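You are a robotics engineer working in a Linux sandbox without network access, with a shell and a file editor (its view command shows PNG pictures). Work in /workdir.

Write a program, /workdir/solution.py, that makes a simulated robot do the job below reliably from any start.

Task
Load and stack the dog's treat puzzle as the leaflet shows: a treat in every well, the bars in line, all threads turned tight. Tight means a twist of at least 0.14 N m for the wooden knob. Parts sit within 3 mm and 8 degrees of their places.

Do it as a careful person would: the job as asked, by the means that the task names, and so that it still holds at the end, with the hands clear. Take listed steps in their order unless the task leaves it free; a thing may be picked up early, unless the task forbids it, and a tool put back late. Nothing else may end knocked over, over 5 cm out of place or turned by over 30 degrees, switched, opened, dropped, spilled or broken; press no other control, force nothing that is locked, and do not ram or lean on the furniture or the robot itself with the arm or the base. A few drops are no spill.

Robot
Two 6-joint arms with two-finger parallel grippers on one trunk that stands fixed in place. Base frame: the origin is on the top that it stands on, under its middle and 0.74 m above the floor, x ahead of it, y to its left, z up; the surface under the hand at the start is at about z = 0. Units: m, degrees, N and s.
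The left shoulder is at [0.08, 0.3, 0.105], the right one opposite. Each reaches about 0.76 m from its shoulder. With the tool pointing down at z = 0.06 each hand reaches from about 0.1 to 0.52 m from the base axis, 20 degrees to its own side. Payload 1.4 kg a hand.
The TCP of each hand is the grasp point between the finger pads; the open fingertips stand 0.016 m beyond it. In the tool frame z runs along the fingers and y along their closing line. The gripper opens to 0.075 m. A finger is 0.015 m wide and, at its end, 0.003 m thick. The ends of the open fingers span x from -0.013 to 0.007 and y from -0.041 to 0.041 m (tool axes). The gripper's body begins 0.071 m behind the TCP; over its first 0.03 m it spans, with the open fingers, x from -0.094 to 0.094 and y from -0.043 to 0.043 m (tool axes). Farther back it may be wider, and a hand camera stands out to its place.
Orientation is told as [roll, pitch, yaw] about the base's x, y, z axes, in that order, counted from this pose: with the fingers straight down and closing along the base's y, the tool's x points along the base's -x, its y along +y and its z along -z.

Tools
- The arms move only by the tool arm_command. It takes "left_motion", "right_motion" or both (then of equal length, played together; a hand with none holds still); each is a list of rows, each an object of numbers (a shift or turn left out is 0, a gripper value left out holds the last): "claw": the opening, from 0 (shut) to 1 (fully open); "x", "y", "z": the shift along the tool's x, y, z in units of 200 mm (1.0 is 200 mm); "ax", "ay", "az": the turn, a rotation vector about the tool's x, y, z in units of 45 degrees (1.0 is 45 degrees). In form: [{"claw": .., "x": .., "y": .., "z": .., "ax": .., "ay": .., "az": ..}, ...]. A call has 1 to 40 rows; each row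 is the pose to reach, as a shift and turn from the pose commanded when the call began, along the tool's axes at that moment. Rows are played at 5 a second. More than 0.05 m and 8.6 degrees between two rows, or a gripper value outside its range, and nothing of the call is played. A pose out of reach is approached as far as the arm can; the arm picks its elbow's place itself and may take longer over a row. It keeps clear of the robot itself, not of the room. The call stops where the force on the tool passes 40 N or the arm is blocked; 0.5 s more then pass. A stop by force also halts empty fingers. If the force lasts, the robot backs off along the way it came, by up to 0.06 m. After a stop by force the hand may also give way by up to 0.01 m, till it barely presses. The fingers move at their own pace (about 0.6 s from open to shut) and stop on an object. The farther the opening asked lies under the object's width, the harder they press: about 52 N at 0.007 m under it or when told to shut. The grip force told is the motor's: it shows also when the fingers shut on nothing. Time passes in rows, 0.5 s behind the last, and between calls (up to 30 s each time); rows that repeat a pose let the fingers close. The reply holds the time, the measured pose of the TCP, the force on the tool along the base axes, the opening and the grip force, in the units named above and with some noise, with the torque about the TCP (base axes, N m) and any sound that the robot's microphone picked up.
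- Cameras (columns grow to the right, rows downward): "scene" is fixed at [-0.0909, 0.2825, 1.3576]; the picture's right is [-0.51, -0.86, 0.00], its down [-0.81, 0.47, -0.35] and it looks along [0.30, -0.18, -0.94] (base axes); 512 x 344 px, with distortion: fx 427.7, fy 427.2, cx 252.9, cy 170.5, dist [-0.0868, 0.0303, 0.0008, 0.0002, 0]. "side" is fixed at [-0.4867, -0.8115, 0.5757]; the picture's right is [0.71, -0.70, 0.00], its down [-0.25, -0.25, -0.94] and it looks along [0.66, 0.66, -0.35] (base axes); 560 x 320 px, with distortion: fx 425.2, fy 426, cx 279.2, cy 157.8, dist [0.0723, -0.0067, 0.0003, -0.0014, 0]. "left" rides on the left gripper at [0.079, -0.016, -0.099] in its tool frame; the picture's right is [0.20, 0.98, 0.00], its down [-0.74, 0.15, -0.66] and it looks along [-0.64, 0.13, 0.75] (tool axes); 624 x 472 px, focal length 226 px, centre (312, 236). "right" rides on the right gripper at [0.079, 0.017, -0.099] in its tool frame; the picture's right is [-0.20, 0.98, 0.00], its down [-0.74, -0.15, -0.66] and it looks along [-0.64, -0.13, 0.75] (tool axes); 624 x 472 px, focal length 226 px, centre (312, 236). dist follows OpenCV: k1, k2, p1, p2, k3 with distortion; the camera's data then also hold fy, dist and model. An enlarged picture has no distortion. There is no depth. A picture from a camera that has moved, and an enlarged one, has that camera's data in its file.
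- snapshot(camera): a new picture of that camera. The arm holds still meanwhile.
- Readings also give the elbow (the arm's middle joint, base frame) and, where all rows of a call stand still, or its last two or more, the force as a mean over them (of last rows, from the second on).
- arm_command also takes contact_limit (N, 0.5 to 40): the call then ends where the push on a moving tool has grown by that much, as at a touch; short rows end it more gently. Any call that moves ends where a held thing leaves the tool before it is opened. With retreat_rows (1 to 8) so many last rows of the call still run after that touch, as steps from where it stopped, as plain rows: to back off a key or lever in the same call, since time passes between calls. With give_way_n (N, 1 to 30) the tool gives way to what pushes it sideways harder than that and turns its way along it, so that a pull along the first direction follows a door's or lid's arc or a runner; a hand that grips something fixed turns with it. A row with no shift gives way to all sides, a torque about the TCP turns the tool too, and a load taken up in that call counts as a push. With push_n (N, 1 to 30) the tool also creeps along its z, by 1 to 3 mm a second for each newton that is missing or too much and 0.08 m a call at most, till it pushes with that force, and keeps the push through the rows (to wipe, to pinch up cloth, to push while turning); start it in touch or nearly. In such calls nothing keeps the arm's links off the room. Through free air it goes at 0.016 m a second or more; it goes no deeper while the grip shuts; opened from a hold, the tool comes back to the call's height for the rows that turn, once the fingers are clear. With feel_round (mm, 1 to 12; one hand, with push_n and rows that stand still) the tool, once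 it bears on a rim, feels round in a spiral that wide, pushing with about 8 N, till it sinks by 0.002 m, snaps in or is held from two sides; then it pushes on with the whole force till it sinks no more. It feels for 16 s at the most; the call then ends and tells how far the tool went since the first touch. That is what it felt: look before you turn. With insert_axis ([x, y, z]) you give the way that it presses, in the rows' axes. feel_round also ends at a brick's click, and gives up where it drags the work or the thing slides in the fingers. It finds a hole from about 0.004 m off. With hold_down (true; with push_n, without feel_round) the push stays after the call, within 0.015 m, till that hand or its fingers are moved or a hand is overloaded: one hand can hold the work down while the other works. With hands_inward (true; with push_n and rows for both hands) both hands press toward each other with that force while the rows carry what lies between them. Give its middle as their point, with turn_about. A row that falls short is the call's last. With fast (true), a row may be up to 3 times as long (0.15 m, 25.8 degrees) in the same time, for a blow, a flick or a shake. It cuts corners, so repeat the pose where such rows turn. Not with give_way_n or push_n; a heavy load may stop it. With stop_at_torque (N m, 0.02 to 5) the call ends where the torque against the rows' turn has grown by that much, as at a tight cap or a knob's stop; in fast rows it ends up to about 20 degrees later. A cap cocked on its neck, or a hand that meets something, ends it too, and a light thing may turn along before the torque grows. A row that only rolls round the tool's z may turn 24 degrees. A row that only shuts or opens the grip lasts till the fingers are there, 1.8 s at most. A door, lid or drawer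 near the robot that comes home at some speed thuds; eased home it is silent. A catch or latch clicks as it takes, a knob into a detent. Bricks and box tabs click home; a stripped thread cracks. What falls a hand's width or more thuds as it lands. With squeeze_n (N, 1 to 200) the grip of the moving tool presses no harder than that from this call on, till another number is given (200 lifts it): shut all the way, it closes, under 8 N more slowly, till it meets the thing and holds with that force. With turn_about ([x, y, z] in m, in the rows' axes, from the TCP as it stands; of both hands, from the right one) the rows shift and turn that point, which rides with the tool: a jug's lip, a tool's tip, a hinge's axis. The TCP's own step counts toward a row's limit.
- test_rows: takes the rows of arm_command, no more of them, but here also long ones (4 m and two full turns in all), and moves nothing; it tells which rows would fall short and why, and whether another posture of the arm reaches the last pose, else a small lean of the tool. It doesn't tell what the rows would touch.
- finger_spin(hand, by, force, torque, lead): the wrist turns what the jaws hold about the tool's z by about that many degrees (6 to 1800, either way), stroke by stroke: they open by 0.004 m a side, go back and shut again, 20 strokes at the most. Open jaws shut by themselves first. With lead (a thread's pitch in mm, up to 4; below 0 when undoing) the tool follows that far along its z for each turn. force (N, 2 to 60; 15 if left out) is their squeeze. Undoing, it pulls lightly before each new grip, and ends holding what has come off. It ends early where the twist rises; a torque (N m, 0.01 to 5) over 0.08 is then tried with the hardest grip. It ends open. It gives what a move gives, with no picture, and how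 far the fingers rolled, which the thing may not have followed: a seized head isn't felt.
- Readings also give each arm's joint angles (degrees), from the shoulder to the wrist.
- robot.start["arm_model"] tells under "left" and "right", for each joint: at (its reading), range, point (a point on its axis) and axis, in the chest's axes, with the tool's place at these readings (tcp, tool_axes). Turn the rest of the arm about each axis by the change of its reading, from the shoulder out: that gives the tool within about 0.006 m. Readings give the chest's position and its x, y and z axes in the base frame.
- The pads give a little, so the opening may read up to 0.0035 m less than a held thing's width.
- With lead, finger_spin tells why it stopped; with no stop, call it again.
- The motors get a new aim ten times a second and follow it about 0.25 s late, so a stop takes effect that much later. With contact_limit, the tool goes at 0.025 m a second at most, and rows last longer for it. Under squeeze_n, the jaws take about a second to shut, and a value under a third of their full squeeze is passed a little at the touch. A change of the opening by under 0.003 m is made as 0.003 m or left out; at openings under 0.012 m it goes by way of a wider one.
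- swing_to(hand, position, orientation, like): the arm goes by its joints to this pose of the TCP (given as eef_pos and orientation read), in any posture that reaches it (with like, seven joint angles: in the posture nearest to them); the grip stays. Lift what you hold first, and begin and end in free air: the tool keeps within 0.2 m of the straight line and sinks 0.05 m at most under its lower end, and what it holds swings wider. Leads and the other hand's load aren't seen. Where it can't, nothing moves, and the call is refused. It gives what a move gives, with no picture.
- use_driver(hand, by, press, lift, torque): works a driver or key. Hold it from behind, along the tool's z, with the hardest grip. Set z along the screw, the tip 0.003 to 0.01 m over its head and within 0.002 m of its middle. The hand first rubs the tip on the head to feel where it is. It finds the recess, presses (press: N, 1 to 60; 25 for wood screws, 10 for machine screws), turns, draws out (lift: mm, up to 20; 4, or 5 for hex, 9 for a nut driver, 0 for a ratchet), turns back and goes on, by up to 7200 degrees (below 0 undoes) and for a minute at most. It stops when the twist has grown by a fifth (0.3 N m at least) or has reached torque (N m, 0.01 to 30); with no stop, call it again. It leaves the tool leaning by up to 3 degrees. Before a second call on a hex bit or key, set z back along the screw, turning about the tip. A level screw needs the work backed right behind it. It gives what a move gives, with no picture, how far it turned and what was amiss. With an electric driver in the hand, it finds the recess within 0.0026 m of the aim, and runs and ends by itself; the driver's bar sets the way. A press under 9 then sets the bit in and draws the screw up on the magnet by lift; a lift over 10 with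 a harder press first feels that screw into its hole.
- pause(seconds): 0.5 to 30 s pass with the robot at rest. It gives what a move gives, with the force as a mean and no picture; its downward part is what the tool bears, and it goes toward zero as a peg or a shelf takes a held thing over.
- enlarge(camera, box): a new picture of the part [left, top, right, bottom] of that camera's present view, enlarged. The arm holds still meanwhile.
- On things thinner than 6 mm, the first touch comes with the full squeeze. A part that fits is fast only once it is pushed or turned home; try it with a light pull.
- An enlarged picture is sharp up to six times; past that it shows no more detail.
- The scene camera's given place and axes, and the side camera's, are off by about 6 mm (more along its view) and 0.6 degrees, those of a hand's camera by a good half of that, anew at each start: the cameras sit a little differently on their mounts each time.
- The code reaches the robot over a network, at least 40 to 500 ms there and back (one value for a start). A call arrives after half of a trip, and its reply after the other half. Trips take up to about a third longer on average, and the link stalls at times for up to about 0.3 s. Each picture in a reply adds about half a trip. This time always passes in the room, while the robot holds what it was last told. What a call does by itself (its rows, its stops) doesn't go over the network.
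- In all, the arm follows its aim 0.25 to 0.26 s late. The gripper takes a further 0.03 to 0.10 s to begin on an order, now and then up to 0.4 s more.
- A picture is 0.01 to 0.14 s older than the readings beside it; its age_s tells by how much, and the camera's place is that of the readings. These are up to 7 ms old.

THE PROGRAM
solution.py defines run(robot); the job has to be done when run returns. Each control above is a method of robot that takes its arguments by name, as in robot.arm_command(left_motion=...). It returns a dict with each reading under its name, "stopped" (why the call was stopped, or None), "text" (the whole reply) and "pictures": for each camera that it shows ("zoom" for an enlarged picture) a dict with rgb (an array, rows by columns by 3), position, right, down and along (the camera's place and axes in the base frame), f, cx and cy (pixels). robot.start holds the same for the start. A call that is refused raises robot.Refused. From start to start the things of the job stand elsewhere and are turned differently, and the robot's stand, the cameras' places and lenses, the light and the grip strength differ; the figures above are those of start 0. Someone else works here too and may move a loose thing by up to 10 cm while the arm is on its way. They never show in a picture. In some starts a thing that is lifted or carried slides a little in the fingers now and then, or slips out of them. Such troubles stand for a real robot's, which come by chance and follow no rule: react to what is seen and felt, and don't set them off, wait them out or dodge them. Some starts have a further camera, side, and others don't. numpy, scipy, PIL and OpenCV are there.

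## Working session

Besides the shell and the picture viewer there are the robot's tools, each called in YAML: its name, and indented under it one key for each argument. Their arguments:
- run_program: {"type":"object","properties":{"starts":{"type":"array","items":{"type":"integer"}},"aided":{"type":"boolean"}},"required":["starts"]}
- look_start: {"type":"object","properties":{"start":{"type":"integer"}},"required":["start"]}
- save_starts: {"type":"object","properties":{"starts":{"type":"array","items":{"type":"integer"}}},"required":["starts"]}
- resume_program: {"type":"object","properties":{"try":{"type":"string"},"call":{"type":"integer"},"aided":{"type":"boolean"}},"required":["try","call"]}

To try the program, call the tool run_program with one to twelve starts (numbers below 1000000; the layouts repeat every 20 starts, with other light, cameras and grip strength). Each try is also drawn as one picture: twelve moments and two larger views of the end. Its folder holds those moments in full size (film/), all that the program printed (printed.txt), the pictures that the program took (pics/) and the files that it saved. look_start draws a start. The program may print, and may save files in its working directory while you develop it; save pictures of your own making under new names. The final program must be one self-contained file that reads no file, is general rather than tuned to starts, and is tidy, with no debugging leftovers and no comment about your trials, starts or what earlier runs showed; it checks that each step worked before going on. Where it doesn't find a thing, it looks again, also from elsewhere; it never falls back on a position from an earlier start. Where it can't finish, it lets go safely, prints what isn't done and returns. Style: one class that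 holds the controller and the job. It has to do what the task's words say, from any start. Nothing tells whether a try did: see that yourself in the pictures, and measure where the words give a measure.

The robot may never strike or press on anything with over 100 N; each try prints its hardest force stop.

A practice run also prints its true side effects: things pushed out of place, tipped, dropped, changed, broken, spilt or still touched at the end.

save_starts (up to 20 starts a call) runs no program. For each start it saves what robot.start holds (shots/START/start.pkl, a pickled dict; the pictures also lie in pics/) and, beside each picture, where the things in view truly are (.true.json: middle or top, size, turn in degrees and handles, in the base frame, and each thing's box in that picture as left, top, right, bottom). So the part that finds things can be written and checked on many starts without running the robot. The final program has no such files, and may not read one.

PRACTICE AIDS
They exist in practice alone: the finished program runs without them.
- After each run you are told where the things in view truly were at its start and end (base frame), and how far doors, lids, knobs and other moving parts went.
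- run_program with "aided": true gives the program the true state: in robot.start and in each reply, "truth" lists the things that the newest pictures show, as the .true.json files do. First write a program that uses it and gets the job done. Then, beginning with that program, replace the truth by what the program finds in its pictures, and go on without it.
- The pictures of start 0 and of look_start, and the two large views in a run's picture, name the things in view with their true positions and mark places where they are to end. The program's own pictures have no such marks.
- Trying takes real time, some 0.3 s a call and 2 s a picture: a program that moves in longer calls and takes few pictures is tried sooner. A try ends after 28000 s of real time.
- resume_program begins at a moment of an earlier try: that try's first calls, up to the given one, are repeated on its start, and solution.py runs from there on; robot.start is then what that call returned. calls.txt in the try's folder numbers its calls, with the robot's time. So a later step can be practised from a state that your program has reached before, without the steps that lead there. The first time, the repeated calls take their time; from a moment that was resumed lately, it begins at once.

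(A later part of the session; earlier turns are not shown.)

```bash
cd /workdir && ls && wc -l src/*.py && cat src/00_head.py src/10_core.py
```

```text
A
L
build.sh
dev
mont.py
pics
runs
shots
solution.py
src
start0
view
  243 src/00_head.py
  172 src/10_core.py
  140 src/20_motion.py
  173 src/30_vision.py
  176 src/40_survey.py
  105 src/50_plan.py
  255 src/60_actions.py
   75 src/70_job.py
    3 src/99_run.py
 1342 total
"""Loads and stacks the dog's treat puzzle.

The scene camera finds the things. Edge models of the parts, fitted to the pictures, feed one Kalman
filter that holds the poses of all things together with the errors of the arms and cameras. The arms
are driven in joint space with their friction compensated, and every step is checked by eye.
"""
from collections import Counter, namedtuple
from contextlib import suppress
from types import SimpleNamespace

import cv2
import numpy as np
from scipy.ndimage import distance_transform_edt
from scipy.optimize import linprog
from scipy.spatial.transform import Rotation

HANDS = ("left", "right")
DOWN = np.diag([-1.0, 1.0, -1.0, 1.0])
FULL_OPENING = 0.075
JOINTS = [0, 1, 3, 4, 5, 6]
FRICTION_LAG = np.radians([0.38, 0, 0.55, 0.38, 0.3, 0.3])
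LAG_PER_METRE_OF_REACH = np.radians([0, 1.8, 0, 0, 0, 0])
LEAST_ELBOW_BEND = np.radians(36)
SHOULDER_PLAY = np.radians(0.14)
WOBBLE = np.radians([0.08, 0.05, 0.05, 0.1, 0.1, 0.1])

WORKSPACE = np.array([[0.08, 0.6], [-0.56, 0.6]])
WELL_OFFSET = 0.068
WELL_DEPTH = 0.017
POST_TOP = 0.099
TRAY_FLOOR = 0.004
FINGERTIP = np.array([0.003, 0, 0.016])

# Colours as the logarithms of red over green and of green over blue.
COLOURS = {"beige": (0.3, 0.52), "brown": (0.5, 0.36), "green": (-0.2, 0.75), "grey": (0.07, 0.1),
           "blue": (-0.37, -0.42), "yellow": (0.24, 1.4), "red": (1.0, 0.16)}
# Each thing's kind and colour.
SORTS = {"treat tray": ("treat tray", "grey"), "parts tray": ("parts tray", "grey"), "base": ("base", "beige"),
         "blue bar": ("bar", "blue"), "yellow bar": ("bar", "yellow"), "red bar": ("cover", "red"),
         "knob": ("knob", "beige"),
         **{f"{colour} treat {i}": ("treat", colour) for colour in ("beige", "brown", "green") for i in (1, 2)}}
FURNISHINGS = ("treat tray", "parts tray", "base")
LARGE = FURNISHINGS + ("blue bar", "yellow bar", "red bar")

# The leaflet's steps: what goes on what, how far along its length and how far above its underside.
Seat = namedtuple("Seat", "part support along height")
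SEATS = [Seat("beige treat", "base", WELL_OFFSET, 0.028 - WELL_DEPTH),
         Seat("beige treat", "base", -WELL_OFFSET, 0.028 - WELL_DEPTH),
         Seat("blue bar", "base", 0, 0.028),
         Seat("brown treat", "blue bar", WELL_OFFSET, 0.022 - WELL_DEPTH),
         Seat("brown treat", "blue bar", -WELL_OFFSET, 0.022 - WELL_DEPTH),
         Seat("yellow bar", "base", 0, 0.05),
         Seat("green treat", "yellow bar", WELL_OFFSET, 0.022 - WELL_DEPTH),
         Seat("green treat", "yellow bar", -WELL_OFFSET, 0.022 - WELL_DEPTH),
         Seat("red bar", "base", 0, 0.072),
         Seat("knob", "base", 0, 0.086)]

# Ways to take each kind of part: the tool's turn, the fingertips' shift and height, the part's width there, the room
# to leave between it and the two fingers, and the tool's tilts about the closing line (best first).
Grip = namedtuple("Grip", "turn shift tip width plays tilts")
TREAT_PLAYS = ((0.0075, 0.0075), (0.004, 0.004), (0.0018, 0.007), (0.007, 0.0018))
GRIPS = {"treat": [Grip(0, 0, 0.005, 0.017, TREAT_PLAYS, (20, 15, 25, 10, 30, 35, 0, -12)),
                   Grip(90, 0, 0.0045, 0.035, TREAT_PLAYS, (20, 10, 30, 0, -12)),
                   Grip(90, 0.003, 0.0045, 0.035, TREAT_PLAYS, (20, 10, 30, 0)),
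                   Grip(0, 0, 0.007, 0.0125, TREAT_PLAYS[2:], (20, 10))],
         "bar": [Grip(0, 0, 0.005, 0.056, ((0.008, 0.008),), (10, 0, 20, 30, -12))],
         "cover": [Grip(0, 0, 0.004, 0.056, ((0.008, 0.008),), (10, 0, 20, 30, -12))],
         "knob": [Grip(0, -0.003, 0.007, 0.035, ((0.01, 0.01), (0.005, 0.005)), (0, 10, 20, 30))]}
HOVER = {"treat": 0.03, "bar": 0.035, "cover": 0.035, "knob": 0.04}
SQUEEZE = {"treat": 20, "bar": 200, "cover": 200, "knob": 30}
Hold = namedtuple("Hold", "ease key hand grasp opening")
NEAR_VIEW = (0.17, 0.19, 0.21)
FAR_VIEW = (0.26, 0.24, 0.22)

THREAD_LENGTH = 0.008
HALF_STROKE = np.radians(100)
LEAST_TWIST = 0.2
FINAL_TWIST = 0.28


def frame(position=(0, 0, 0), rotvec=(0, 0, 0)):
    """Homogeneous transforms; leading dimensions are kept."""
    position, rotvec = np.broadcast_arrays(np.asarray(position, float), np.asarray(rotvec, float))
    pose = np.tile(np.eye(4), position.shape[:-1] + (1, 1))
    pose[..., :3, :3] = Rotation.from_rotvec(rotvec.reshape(-1, 3).copy()).as_matrix().reshape(rotvec.shape + (3,))
    pose[..., :3, 3] = position
    return pose


def turn(axis, angle):
    return frame(rotvec=np.multiply.outer(angle, np.eye(3)["xyz".index(axis)]))


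def up(height):
    return frame(np.multiply.outer(height, [0, 0, 1]))


def disc(x, y, radius, bottom, top):
    return (x, y, radius, radius, radius, bottom, top)


def shape(solids, holes=(), spacing=0.005, fillet=0.0, folds=2):
    """Upright prisms (x, y, half length, half width, corner radius, bottom, top) grown by a fillet, less holes."""
    small, (bottom, top) = solids[0][2] < 0.02, solids[0][5:]
    return SimpleNamespace(solids=solids, holes=holes, spacing=spacing, fillet=fillet, small=small,
                           height=top + fillet, rim=(bottom + top) / 2 if small else top,
                           symmetries=turn("z", np.arange(folds) * 2 * np.pi / folds))


def wells(top):
    return [disc(side * WELL_OFFSET, 0, 0.022, top - WELL_DEPTH, top) for side in (1, -1)]


def tray(half_length, half_width):
    return shape([(0, 0, half_length, half_width, 0.012, 0.002, 0.0135)],
                 [(0, 0, half_length - 0.0025, half_width - 0.0025, 0.006, TRAY_FLOOR, 0.014)], 0.006, 0.0005)


SHAPES = {
    "base": shape([(0, 0, 0.12, 0.055, 0.025, 0.003, 0.028), disc(0, 0, 0.006, 0.028, 0.085),
                   disc(0, 0, 0.004, 0.087, POST_TOP)], wells(0.028)),
    "bar": shape([(0, 0, 0.1, 0.028, 0.0205, 0, 0.022)], wells(0.022) + [disc(0, 0, 0.0066, -0.01, 0.022)]),
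    "cover": shape([(0, 0, 0.1, 0.028, 0.0205, 0, 0.014)], [disc(0, 0, 0.0066, -0.01, 0.014)]),
    "treat": shape([(0, 0, 0.012, 0.0026, 0.001, 0.003, 0.01)]
                   + [disc(x, y, 0.0025, 0.003, 0.01) for x in (-0.0119, 0.0119) for y in (-0.0043, 0.0043)],
                   spacing=0.0008, fillet=0.003),
    "knob": shape([disc(0, 0, 0.0145, 0.018, 0.0285), disc(0, 0, 0.009, 0.0022, 0.016)],
                  spacing=0.0015, fillet=0.003, folds=12),
    "treat tray": tray(0.1195, 0.0995),
    "parts tray": tray(0.1345, 0.1245),
}

# Straight stretches of one finger's outline, in the tool frame with y counted from its pad.
FINGER_EDGES = 1e-3 * np.array([[[6.8, 3.55, 11], [6.8, 6.77, -7]],
                                [[7.05, 9.57, -17], [7.15, 17.46, -36]],
                                [[-16.5, 0.17, 2], [-37.9, 1.56, -22]],
                                [[6.1, 0.5, 16], [6.1, 1.1, 16]]])
# Cuts through one finger: z, least x, greatest x, thickness.
FINGER_CUTS = 1e-3 * np.array([[16, -0.5, 6.3, 2.7], [2, -16.5, 6.8, 5.2], [-13, -30, 7, 8], [-27, -43, 7, 13.7],
                               [-42, -68, 7, 20], [-48, -94, 7, 22], [-60, -94, 7, 22]])


def inverse(pose):
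    return np.linalg.inv(pose)


def rotvec_of(pose):
    return Rotation.from_matrix(pose[..., :3, :3].reshape(-1, 3, 3)).as_rotvec().reshape(pose.shape[:-2] + (3,))


def heading(pose):
    return np.arctan2(pose[..., 1, 0], pose[..., 0, 0])


def lean(pose):
    return np.arccos(np.clip(pose[..., 2, 2], -1, 1))


def wrap(angle, period=2 * np.pi):
    return (angle + period / 2) % period - period / 2


def apply(pose, points):
    return points @ np.swapaxes(pose[..., :3, :3], -1, -2) + pose[..., None, :3, 3]


def unit(vectors):
    return vectors / (np.linalg.norm(vectors, axis=-1, keepdims=True) + 1e-12)


def prism_distance(prism, points):
    x, y, half_length, half_width, radius, bottom, top = prism
    along = np.abs(points[..., 0] - x) - half_length + radius
    across = np.abs(points[..., 1] - y) - half_width + radius
    side = np.hypot(np.maximum(along, 0), np.maximum(across, 0)) + np.minimum(np.maximum(along, across), 0) - radius
    end = np.maximum(bottom - points[..., 2], points[..., 2] - top)
    return np.hypot(np.maximum(side, 0), np.maximum(end, 0)) + np.minimum(np.maximum(side, end), 0)


def shape_distance(form, points):
    """Signed distance of points, given in the shape's own frame."""
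    distance = np.min([prism_distance(solid, points) for solid in form.solids], axis=0) - form.fillet
    for hole in form.holes:
        distance = np.maximum(distance, -prism_distance(hole[:6] + (1.0,), points))
    return distance


def outline(prism, spacing):
    """Points around a prism at height 0 and their outward normals."""
    x, y, half_length, half_width, radius = prism[:5]
    core = np.array([half_length - radius, half_width - radius, 0])
    count = max(4, round(np.pi / 2 * radius / spacing))
    points, normals = [], []
    for quarter in range(4):
        angles = (quarter + np.append(np.arange(count) + 0.5, [count, count + 0.5]) / count) * np.pi / 2
        ways = np.stack([np.cos(angles), np.sin(angles), 0 * angles], axis=1)
        corner, following = core * np.sign(ways[0]), core * np.sign(ways[-1])
        steps = round(np.linalg.norm(following - corner) / spacing)
        points += [corner] * count + [corner + (following - corner) * (i + 0.5) / steps for i in range(steps)]
        normals += list(ways[:count]) + [ways[count]] * steps
    return np.array(points) + radius * np.array(normals) + [x, y, 0], np.array(normals)


def footprint(form):
    """Points around a shape's underside, a little way in from its edge."""
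    rings = [outline(solid, 2 * form.spacing) for solid in form.solids[:None if form.small else 1]]
    return np.vstack([points - (0.001 if form.small else 0.007) * normals for points, normals in rings])


def sight_gap(form, points, eye):
    """How closely the eye's lines of sight through points pass a shape."""
    return shape_distance(form, points[:, None] + np.linspace(-0.03, 0.03, 31)[:, None] * unit(eye)).min(axis=1)


def edge_points(form, eye):
    """The edges that an eye may see, as rows of point, tangent and outward direction."""
    rows, z = [], np.array([0, 0, 1.0])
    for solid in form.solids:
        points, normals = outline(solid, form.spacing)
        bottom, top = solid[5:]
        facing = np.sum((eye - points) * normals, axis=1, keepdims=True)
        outward = unit(normals * abs(eye[2] - top) - z * facing)
        rows.append(np.stack([points + z * np.where(facing > 0, bottom, top), np.cross(z, normals), outward], axis=1))
        if not form.fillet:
            rows.append(np.stack([points + z * top, np.cross(z, normals), normals], axis=1)[facing[:, 0] > 0])
        offset = eye - [solid[0], solid[1], eye[2]]
        if solid[2] == solid[4] and np.linalg.norm(offset) > 2 * solid[4]:
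            for side in (1, -1):
                normal = turn("z", side * np.arccos(solid[4] / np.linalg.norm(offset)))[:3, :3] @ unit(offset)
                for height in np.arange(bottom + form.spacing, top - form.spacing / 2, 1.5 * form.spacing):
                    rows.append([[[solid[0], solid[1], height] + solid[4] * normal, z, normal]])
    for hole in [] if form.fillet else form.holes:
        points, normals = outline(hole, 0.6 * form.spacing)
        rows.append(np.stack([points + z * hole[6], np.cross(z, normals), z + 0 * normals], axis=1))
    rows = np.concatenate(rows)
    rows[:, 0] += form.fillet * rows[:, 2]
    return rows


class Trouble(Exception):
    """A step didn't work out."""


class TreatPuzzleJob:
    """The controller and the job."""

    def __init__(self, robot):
        self.robot = robot
        self.reply = robot.start
        self.random = np.random.default_rng(0)
        self.arms, self.mounts = {}, {"scene": self.stated_camera("scene")}
        for hand in HANDS:
            self.set_up_arm(hand)
        self.seated, self.tight = {}, False
        self.attempts = Counter()
        self.forget_all()

    # ---- Kinematics ----

    def set_up_arm(self, hand):
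        """Reduces the arm's model to a planar linkage, with points written as radius + i * height."""
        start = self.robot.start
        model = start["arm_model"][hand]
        joints = np.radians(model["at"])[JOINTS]
        points = np.array(model["point"])[JOINTS] + start["chest position"]
        axes = np.array(model["axis"])[JOINTS]
        tool = frame(np.add(model["tcp"], start["chest position"]), rotvec_of(np.transpose(model["tool_axes"])))
        wrist = points[4] + axes[4] * np.dot(points[5] - points[4], axes[4])
        linkage = np.vstack([points[1:4], wrist]) - points[0]
        linkage = linkage @ np.cross(axes[1], [0, 0, 1]) + 1j * linkage[:, 2]
        self.arms[hand] = SimpleNamespace(
            foot=points[0], shoulder=linkage[0], links=np.diff(linkage) * np.exp(1j * np.cumsum(joints[1:4])),
            signs=np.sign([axes[0, 2], axes[4, 0], axes[5, 2]]), tip=tool[:3, :3].T @ (tool[:3, 3] - wrist),
            limits=np.radians(model["range"])[JOINTS].T, joints=joints, command=tool, load=np.zeros(6), source=None)
        self.mounts[hand] = inverse(tool) @ self.stated_camera(hand)

    def forward(self, hand, joints):
        """The tool's pose as the robot reads it at these joint angles."""
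        arm = self.arms[hand]
        pitches = np.cumsum(joints[..., 1:4], axis=-1)
        wrist = arm.shoulder + np.sum(arm.links * np.exp(-1j * pitches), axis=-1)
        return (frame(arm.foot) @ turn("z", arm.signs[0] * joints[..., 0])
                @ frame(np.stack([wrist.real, 0 * wrist.real, wrist.imag], axis=-1))
                @ turn("y", pitches[..., 2] - np.pi) @ turn("x", arm.signs[1] * (joints[..., 4] - np.pi / 2))
                @ turn("z", arm.signs[2] * joints[..., 5]) @ DOWN @ frame(arm.tip))

    def backward(self, hand, pose):
        """The joint angles at which the robot reads this pose, whether within their limits or not."""
        arm = self.arms[hand]
        wrist = frame(-arm.foot) @ pose @ frame(-arm.tip) @ DOWN
        swing = np.arctan2(wrist[..., 1, 3], wrist[..., 0, 3])
        wrist = turn("z", -swing) @ wrist
        pitch = np.arctan2(wrist[..., 0, 2], wrist[..., 2, 2]) + np.pi
        tilt = -np.arcsin(np.clip(wrist[..., 1, 2], -1, 1))
        roll = np.arctan2(wrist[..., 1, 0], wrist[..., 1, 1])
        span = wrist[..., 0, 3] + 1j * wrist[..., 2, 3] - arm.shoulder - arm.links[2] * np.exp(-1j * pitch)
        upper, fore = np.abs(arm.links[:2])
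        rise = np.arccos(np.clip((upper ** 2 + np.abs(span) ** 2 - fore ** 2) / (2 * upper * np.abs(span)), -1, 1))
        elbow = upper * np.exp(1j * (np.angle(span) + rise))
        second = np.angle(arm.links[0] / elbow)
        third = wrap(np.angle(arm.links[1] / (span - elbow)) - second)
        return np.stack([arm.signs[0] * swing, second, third, pitch - second - third,
                         arm.signs[1] * tilt + np.pi / 2, arm.signs[2] * roll], axis=-1)

    def arm_errors(self, hand, joints, state):
        """The estimated joint errors and the displacement of the whole arm."""
        arm, errors = self.arms[hand], state[..., self.slots[hand]]
        reach = np.sum(arm.links * np.exp(-1j * np.cumsum(joints[..., 1:4], axis=-1)), axis=-1).real
        sag = (np.radians(0.25) + errors[..., 12]) * (reach / 0.3 - 1)
        offsets = errors[..., :6] + state[..., self.slots[hand + " wobble"]] + np.multiply.outer(sag, np.eye(6)[1])
        # A wrong zero of the wrist's pitch turns the hand about its fingertips rather than about the joint.
        shift = errors[..., 6:9] + np.multiply.outer(errors[..., 3], [0.24, 0, -0.045])
        return offsets, frame(arm.foot + shift, errors[..., 9:12]) @ frame(-arm.foot)

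    def tool_at(self, hand, joints, state=None):
        """Where the tool truly is at these joint angles."""
        offsets, displacement = self.arm_errors(hand, joints, self.state if state is None else state)
        return displacement @ self.forward(hand, joints + offsets)

    def joints_for(self, hand, pose):
        """The joint angles that truly put the tool at this pose."""
        joints = self.backward(hand, inverse(self.arm_errors(hand, np.zeros(6), self.state)[1]) @ pose)
        return joints - self.arm_errors(hand, joints, self.state)[0]

    def stretch(self, hand, pose):
        return np.linalg.norm(pose[..., :2, 3] - self.arms[hand].foot[:2], axis=-1)

    def joint_room(self, hand, joints):
        """How far the joints are from a limit, in degrees; 4 mm from the robot's own body count as a degree."""
        arm = self.arms[hand]
        spheres = apply(self.forward(hand, joints), np.array([[0.091, self.mounts[hand][1, 3], -0.088],
                                                              [-0.038, 0, -0.05]]))
        from_foot = np.linalg.norm(spheres - np.clip(spheres, [*arm.foot[:2], 0], [*arm.foot[:2], 0.09]), axis=-1)
        from_trunk = np.linalg.norm(spheres[..., :2], axis=-1)
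        body = np.minimum(from_foot - [0.077, 0.14], from_trunk - [0.05, 0.09]).min(axis=-1)
        limits = np.minimum(joints - arm.limits[0], arm.limits[1] - joints).min(axis=-1)
        return np.minimum(np.degrees(np.minimum(limits, joints[..., 2] - LEAST_ELBOW_BEND)), body / 0.004)

    # ---- What is believed about the things ----

    def forget_all(self):
        self.state, self.covariance, self.slots = np.zeros(0), np.zeros((0, 0)), {}
        self.things, self.missing = {}, set(SORTS)
        self.leaflet_foot, self.calibrated = np.inf, False
        self.reset_belief("scene mount", np.r_[0.005, 0.005, 0.009, np.radians([0.5, 0.5, 0.5])])
        for hand in HANDS:
            # Errors: joint zeros, the foot's shift and tilt, the shoulder's sag, the camera's place on the hand.
            self.reset_belief(hand, np.r_[np.radians([0.5, 0.3, 0.3, 3.5, 1.5, 2]), 0.005, 0.004, 0.005,
                                          np.radians([0.3, 0.5, 0.01, 0.15])])
            self.reset_belief(hand + " mount", np.r_[0.0025, 0.0025, 0.004, np.radians([0.25, 0.25, 0.25])])
            self.reset_belief(hand + " wobble", WOBBLE)

    def reset_belief(self, name, spread):
        if name not in self.slots:
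            self.slots[name] = np.arange(len(spread)) + len(self.state)
            self.state = np.pad(self.state, (0, len(spread)))
            self.covariance = np.pad(self.covariance, (0, len(spread)))
        self.fade_belief(name, 0, spread)

    def fade_belief(self, name, kept, spread):
        slot = self.slots[name]
        self.state[slot] *= kept
        self.covariance[slot, :] *= kept
        self.covariance[:, slot] *= kept
        self.covariance[slot, slot] += (1 - kept ** 2) * np.square(spread)

    def believe(self, name, pose, millimetres, degrees, parent=None):
        """Enters a thing at a pose in the base frame; from now on it rides with its parent, a hand or a thing."""
        self.things[name] = SimpleNamespace(parent=parent, anchor=inverse(self.pose(parent)) @ pose)
        self.reset_belief(name, np.r_[1e-3 * np.array(millimetres), np.radians(degrees)])

    def doubt(self, name, millimetres, degrees):
        """Allows for a thing having moved."""
        slot = self.slots[name]
        self.covariance[slot, slot] += np.square(np.r_[1e-3 * np.array(millimetres), np.radians(degrees)])

    def pose(self, name, state=None):
        """The true pose of a hand's tool, or of the middle of a thing's underside."""
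        state = self.state if state is None else state
        if name is None:
            return np.eye(4)
        if name in HANDS:
            return self.tool_at(name, self.arms[name].joints, state)
        thing, error = self.things[name], state[..., self.slots[name]]
        return self.pose(thing.parent, state) @ thing.anchor @ frame(error[..., :3], error[..., 3:])

    @staticmethod
    def form(name):
        return SHAPES[SORTS[name][0]]

    def corners(self, name):
        """Points around the bottom and top of a thing, in its own frame."""
        form = self.form(name)
        rings = [(outline(solid, 0.01), height) for solid in form.solids
                 for height in (solid[5] - form.fillet, solid[6] + form.fillet)]
        return np.vstack([points + form.fillet * normals + [0, 0, height] for (points, normals), height in rings])

    def held_by(self, hand):
        return next((name for name, thing in self.things.items() if thing.parent == hand), None)

    def opening(self, hand):
        return self.reply[hand + "_opening"]

    def present(self, ignored=()):
        return [name for name in self.things if name not in self.missing and name not in ignored]

    def distance_to(self, names, points):
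        """The signed distance of points from the nearest of the things, up to 4 cm."""
        distance = np.full(points.shape[:-1], 0.04)
        for name in names:
            form, pose = self.form(name), self.pose(name)
            near = np.sum((points - pose[:3, 3]) ** 2, axis=-1) < (np.hypot(*form.solids[0][2:4]) + 0.06) ** 2
            distance[near] = np.minimum(distance[near], shape_distance(form, apply(inverse(pose), points[near])))
        return distance
```

```bash
cd /workdir && cat src/20_motion.py
```

```text
    # ---- Moving ----

    def take_reading(self, reply, swung=None, way=0):
        """Updates the joint angles, refined by the finer position reading and less the shoulder's play."""
        self.reply = reply
        for hand, arm in self.arms.items():
            joints = np.radians(reply[hand + "_joint angles"])[JOINTS]
            places = self.forward(hand, joints + 1e-5 * np.eye(7, 6))[:, :3, 3]
            slope = (places[:6] - places[6]) / 1e-5
            miss = np.array(reply[hand + "_eef_pos"]) - places[6]
            joints += slope @ np.linalg.solve(slope.T @ slope + 0.04 * np.eye(3), miss)
            joints[0] += np.clip(-way if hand == swung else arm.joints[0] - joints[0], -SHOULDER_PLAY, SHOULDER_PLAY)
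            self.fade_belief(hand + " wobble", np.exp(-np.linalg.norm(joints - arm.joints) / 0.5), WOBBLE)
            arm.joints = joints

    def follow(self, hand, path, opening=None, touching=False, **options):
        """Plays a row per set of joint angles, each joint led by the lag that its friction causes."""
        arm = self.arms[hand]
        for first in range(0, len(path), 39):
            part = path[first:first + 39]
            lag = FRICTION_LAG + LAG_PER_METRE_OF_REACH * self.stretch(hand, self.forward(hand, part[-1]))
            commands, previous, ways = [], arm.joints, np.zeros(6)
            for joints in part:
                moving = np.abs(joints - previous) > np.radians(0.1)
                ways = np.where(moving, np.sign(joints - previous), ways)
                previous = np.where(moving, joints, previous)
                commands.append(joints + ways * lag + arm.load)
            commands = np.clip(commands + commands[-1:], arm.limits[0] + 0.01, arm.limits[1] - 0.01)
            poses = self.forward(hand, commands)
            steps = inverse(arm.command) @ poses
            rows = [dict(zip(("x", "y", "z", "ax", "ay", "az"), row))
                    for row in np.c_[steps[:, :3, 3] / 0.2, rotvec_of(steps) / np.radians(45)].tolist()]
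            if opening is not None:
                rows[0]["claw"] = min(opening / FULL_OPENING, 1.0)
            swung = hand if np.ptp(np.append(part[:, 0], arm.joints[0])) > 3 * SHOULDER_PLAY else None
            self.take_reading(self.robot.arm_command(**{hand + "_motion": rows}, **options), swung, ways[0])
            if self.reply["stopped"] or any("out of reach" in key for key in self.reply):
                self.lose_command(hand)
                return False
            arm.command = poses[-1]
            if not touching:
                arm.load += 0.35 * np.abs(ways) * (commands[-1] - arm.joints - ways * lag - arm.load)
        return True

    def lose_command(self, hand):
        """After a call that ended on its own, the robot aims at about where it stands."""
        arm = self.arms[hand]
        arm.command, arm.load = self.forward(hand, arm.joints), np.zeros(6)

    def eased(self, hand, waypoints, speed):
        """Joint angles per row along waypoints, starting and ending gently."""
        poses = self.forward(hand, waypoints)
        steps = inverse(poses[:-1]) @ poses[1:]
        rows = np.maximum(np.linalg.norm(steps[:, :3, 3], axis=1) * 5 / speed,
                          np.linalg.norm(rotvec_of(steps), axis=1) / np.radians(6))
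        marks = np.append(0, np.cumsum(rows + 1e-9))
        count = int(marks[-1]) + (3 if marks[-1] > 0.5 else 1)
        pace = np.minimum(1, np.minimum(np.arange(count) + 1, np.arange(count)[::-1] + 0.5) / 2)
        wanted = np.cumsum(pace) / pace.sum() * marks[-1]
        return np.stack([np.interp(wanted, marks, column) for column in waypoints.T], axis=1)

    def straight(self, hand, pose, speed=0.06, **options):
        """Moves the tool along a straight line."""
        here = self.pose(hand)
        step = inverse(here) @ pose
        shares = np.linspace(0, 1, 9)[:, None]
        waypoints = self.joints_for(hand, here @ frame(shares * step[:3, 3], shares * rotvec_of(step)))
        return self.follow(hand, self.eased(hand, waypoints, speed), **options)

    def settle(self, hand, pose, tolerance=0.001):
        """Corrects the tool's pose in free air. The large joints move in jerks, so the wrist does the last bit."""
        arm = self.arms[hand]
        for _ in range(5):
            places = self.tool_at(hand, arm.joints + 1e-5 * np.eye(7, 6))[:, :3, 3]
            miss, step = pose[:3, 3] - places[6], self.joints_for(hand, pose) - arm.joints
            if abs(miss[2]) > 1.5 * tolerance or np.abs(step).max() > np.radians(1.5):
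                step[np.abs(step) < min(np.radians(0.2), 0.7 * np.abs(step[1:3]).max())] = 0
            elif np.linalg.norm(miss[:2]) > tolerance:
                step = np.r_[0, 0, 0, np.linalg.solve((places[3:5] - places[6])[:, :2].T / 1e-5, miss[:2]), 0]
            else:
                break
            if np.linalg.norm(miss) > 0.012 or not self.follow(hand, arm.joints[None] + step):
                break

    def set_grip(self, hand, opening, **options):
        row = {"claw": float(np.clip(opening / FULL_OPENING, 0, 1))}
        self.take_reading(self.robot.arm_command(**{hand + "_motion": [row] * 4}, **options))

    @staticmethod
    def hand_points(opening):
        """Points on the surface of the fingers, the gripper's body and the camera, in the tool frame."""
        cuts = np.array([np.interp(np.linspace(0, 6, 16), np.arange(7), column) for column in FINGER_CUTS.T]).T
        fingers = [(x, side * (opening / 2 + y), z) for z, back, front, thickness in cuts for side in (1, -1)
                   for x in np.linspace(back, front, 2 + int((front - back) / 0.012)) for y in (0, thickness)]
        body = [(x, y, -0.06) for x in np.linspace(-0.094, 0.007, 9) for y in np.linspace(-0.045, 0.045, 9)]
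        camera = [(0.087 + x, y, -0.109 + z) for x, z in ((0.02, 0), (0.01, 0.01), (0, 0.02), (-0.01, 0.01), (-0.02, 0),
                                                          (-0.04, -0.008), (-0.06, -0.008))
                  for y in np.linspace(-0.032, 0.032, 5)]
        return np.array(fingers + body + camera)

    def clearance(self, poses, points, ignored=()):
        """For each tool pose, how far points that ride with the tool stay from everything else."""
        points = apply(poses, points)
        x, y, z = np.moveaxis(points, -1, 0)
        leaflet = 0.9 * (self.leaflet_foot - x) + 0.4 * z
        trunk = np.hypot(x, y) - 0.05
        things = self.distance_to(self.present(ignored), points)
        return np.min([z, leaflet, trunk, things], axis=(0, -1))

    def travel(self, hand, goal, opening=None):
        """Goes to joint angles by the lowest way that keeps the hand and its load clear."""
        arm, held = self.arms[hand], self.held_by(hand)
        points = self.hand_points(max(self.opening(hand), opening or 0))
        if held:
            load = np.vstack([self.corners(held), self.corners(held) * [1, 0.3, 1]])
            points = np.vstack([points, apply(inverse(self.pose(hand)) @ self.pose(held), load)])
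        ends = self.tool_at(hand, np.array([arm.joints, goal]))
        at_ends = self.clearance(ends, points, [held])
        routes = []
        for height in np.arange(0.14 if "base" in self.missing else 0.05, 0.2, 0.015):
            raised = self.joints_for(hand, up(np.maximum(height - ends[:, 2, 3], 0)) @ ends)
            raised = np.clip(raised, arm.limits[0] + 0.03, arm.limits[1] - 0.03)
            waypoints = np.vstack([np.linspace(a, b, 6) for a, b in zip([arm.joints, *raised], [*raised, goal])])
            poses = self.tool_at(hand, self.eased(hand, waypoints, 0.05))
            from_ends = np.linalg.norm(poses[:, None, :2, 3] - ends[:, :2, 3], axis=-1)
            wanted = np.minimum(0.016, (at_ends - 0.002 + 0.2 * from_ends).min(axis=1))
            routes.append(((self.clearance(poses, points, [held]) - wanted).min(), waypoints))
            if routes[-1][0] > 0:
                break
        waypoints = max(routes, key=lambda route: route[0])[1]
        if not self.follow(hand, self.eased(hand, waypoints, 0.12 if held else 0.17), opening):
            raise Trouble(f"the {hand} arm was stopped on its way ({self.reply['stopped']})")

    def park(self, hand):
        """Folds the arm to its own side, out of the scene camera's view of the things."""
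        arm = self.arms[hand]
        goal = np.radians([95 * arm.signs[0] * np.sign(arm.foot[1]), -5, 100, 82, 90, 0])
        if np.abs(goal - arm.joints).max() > 0.1:
            self.travel(hand, goal)
```

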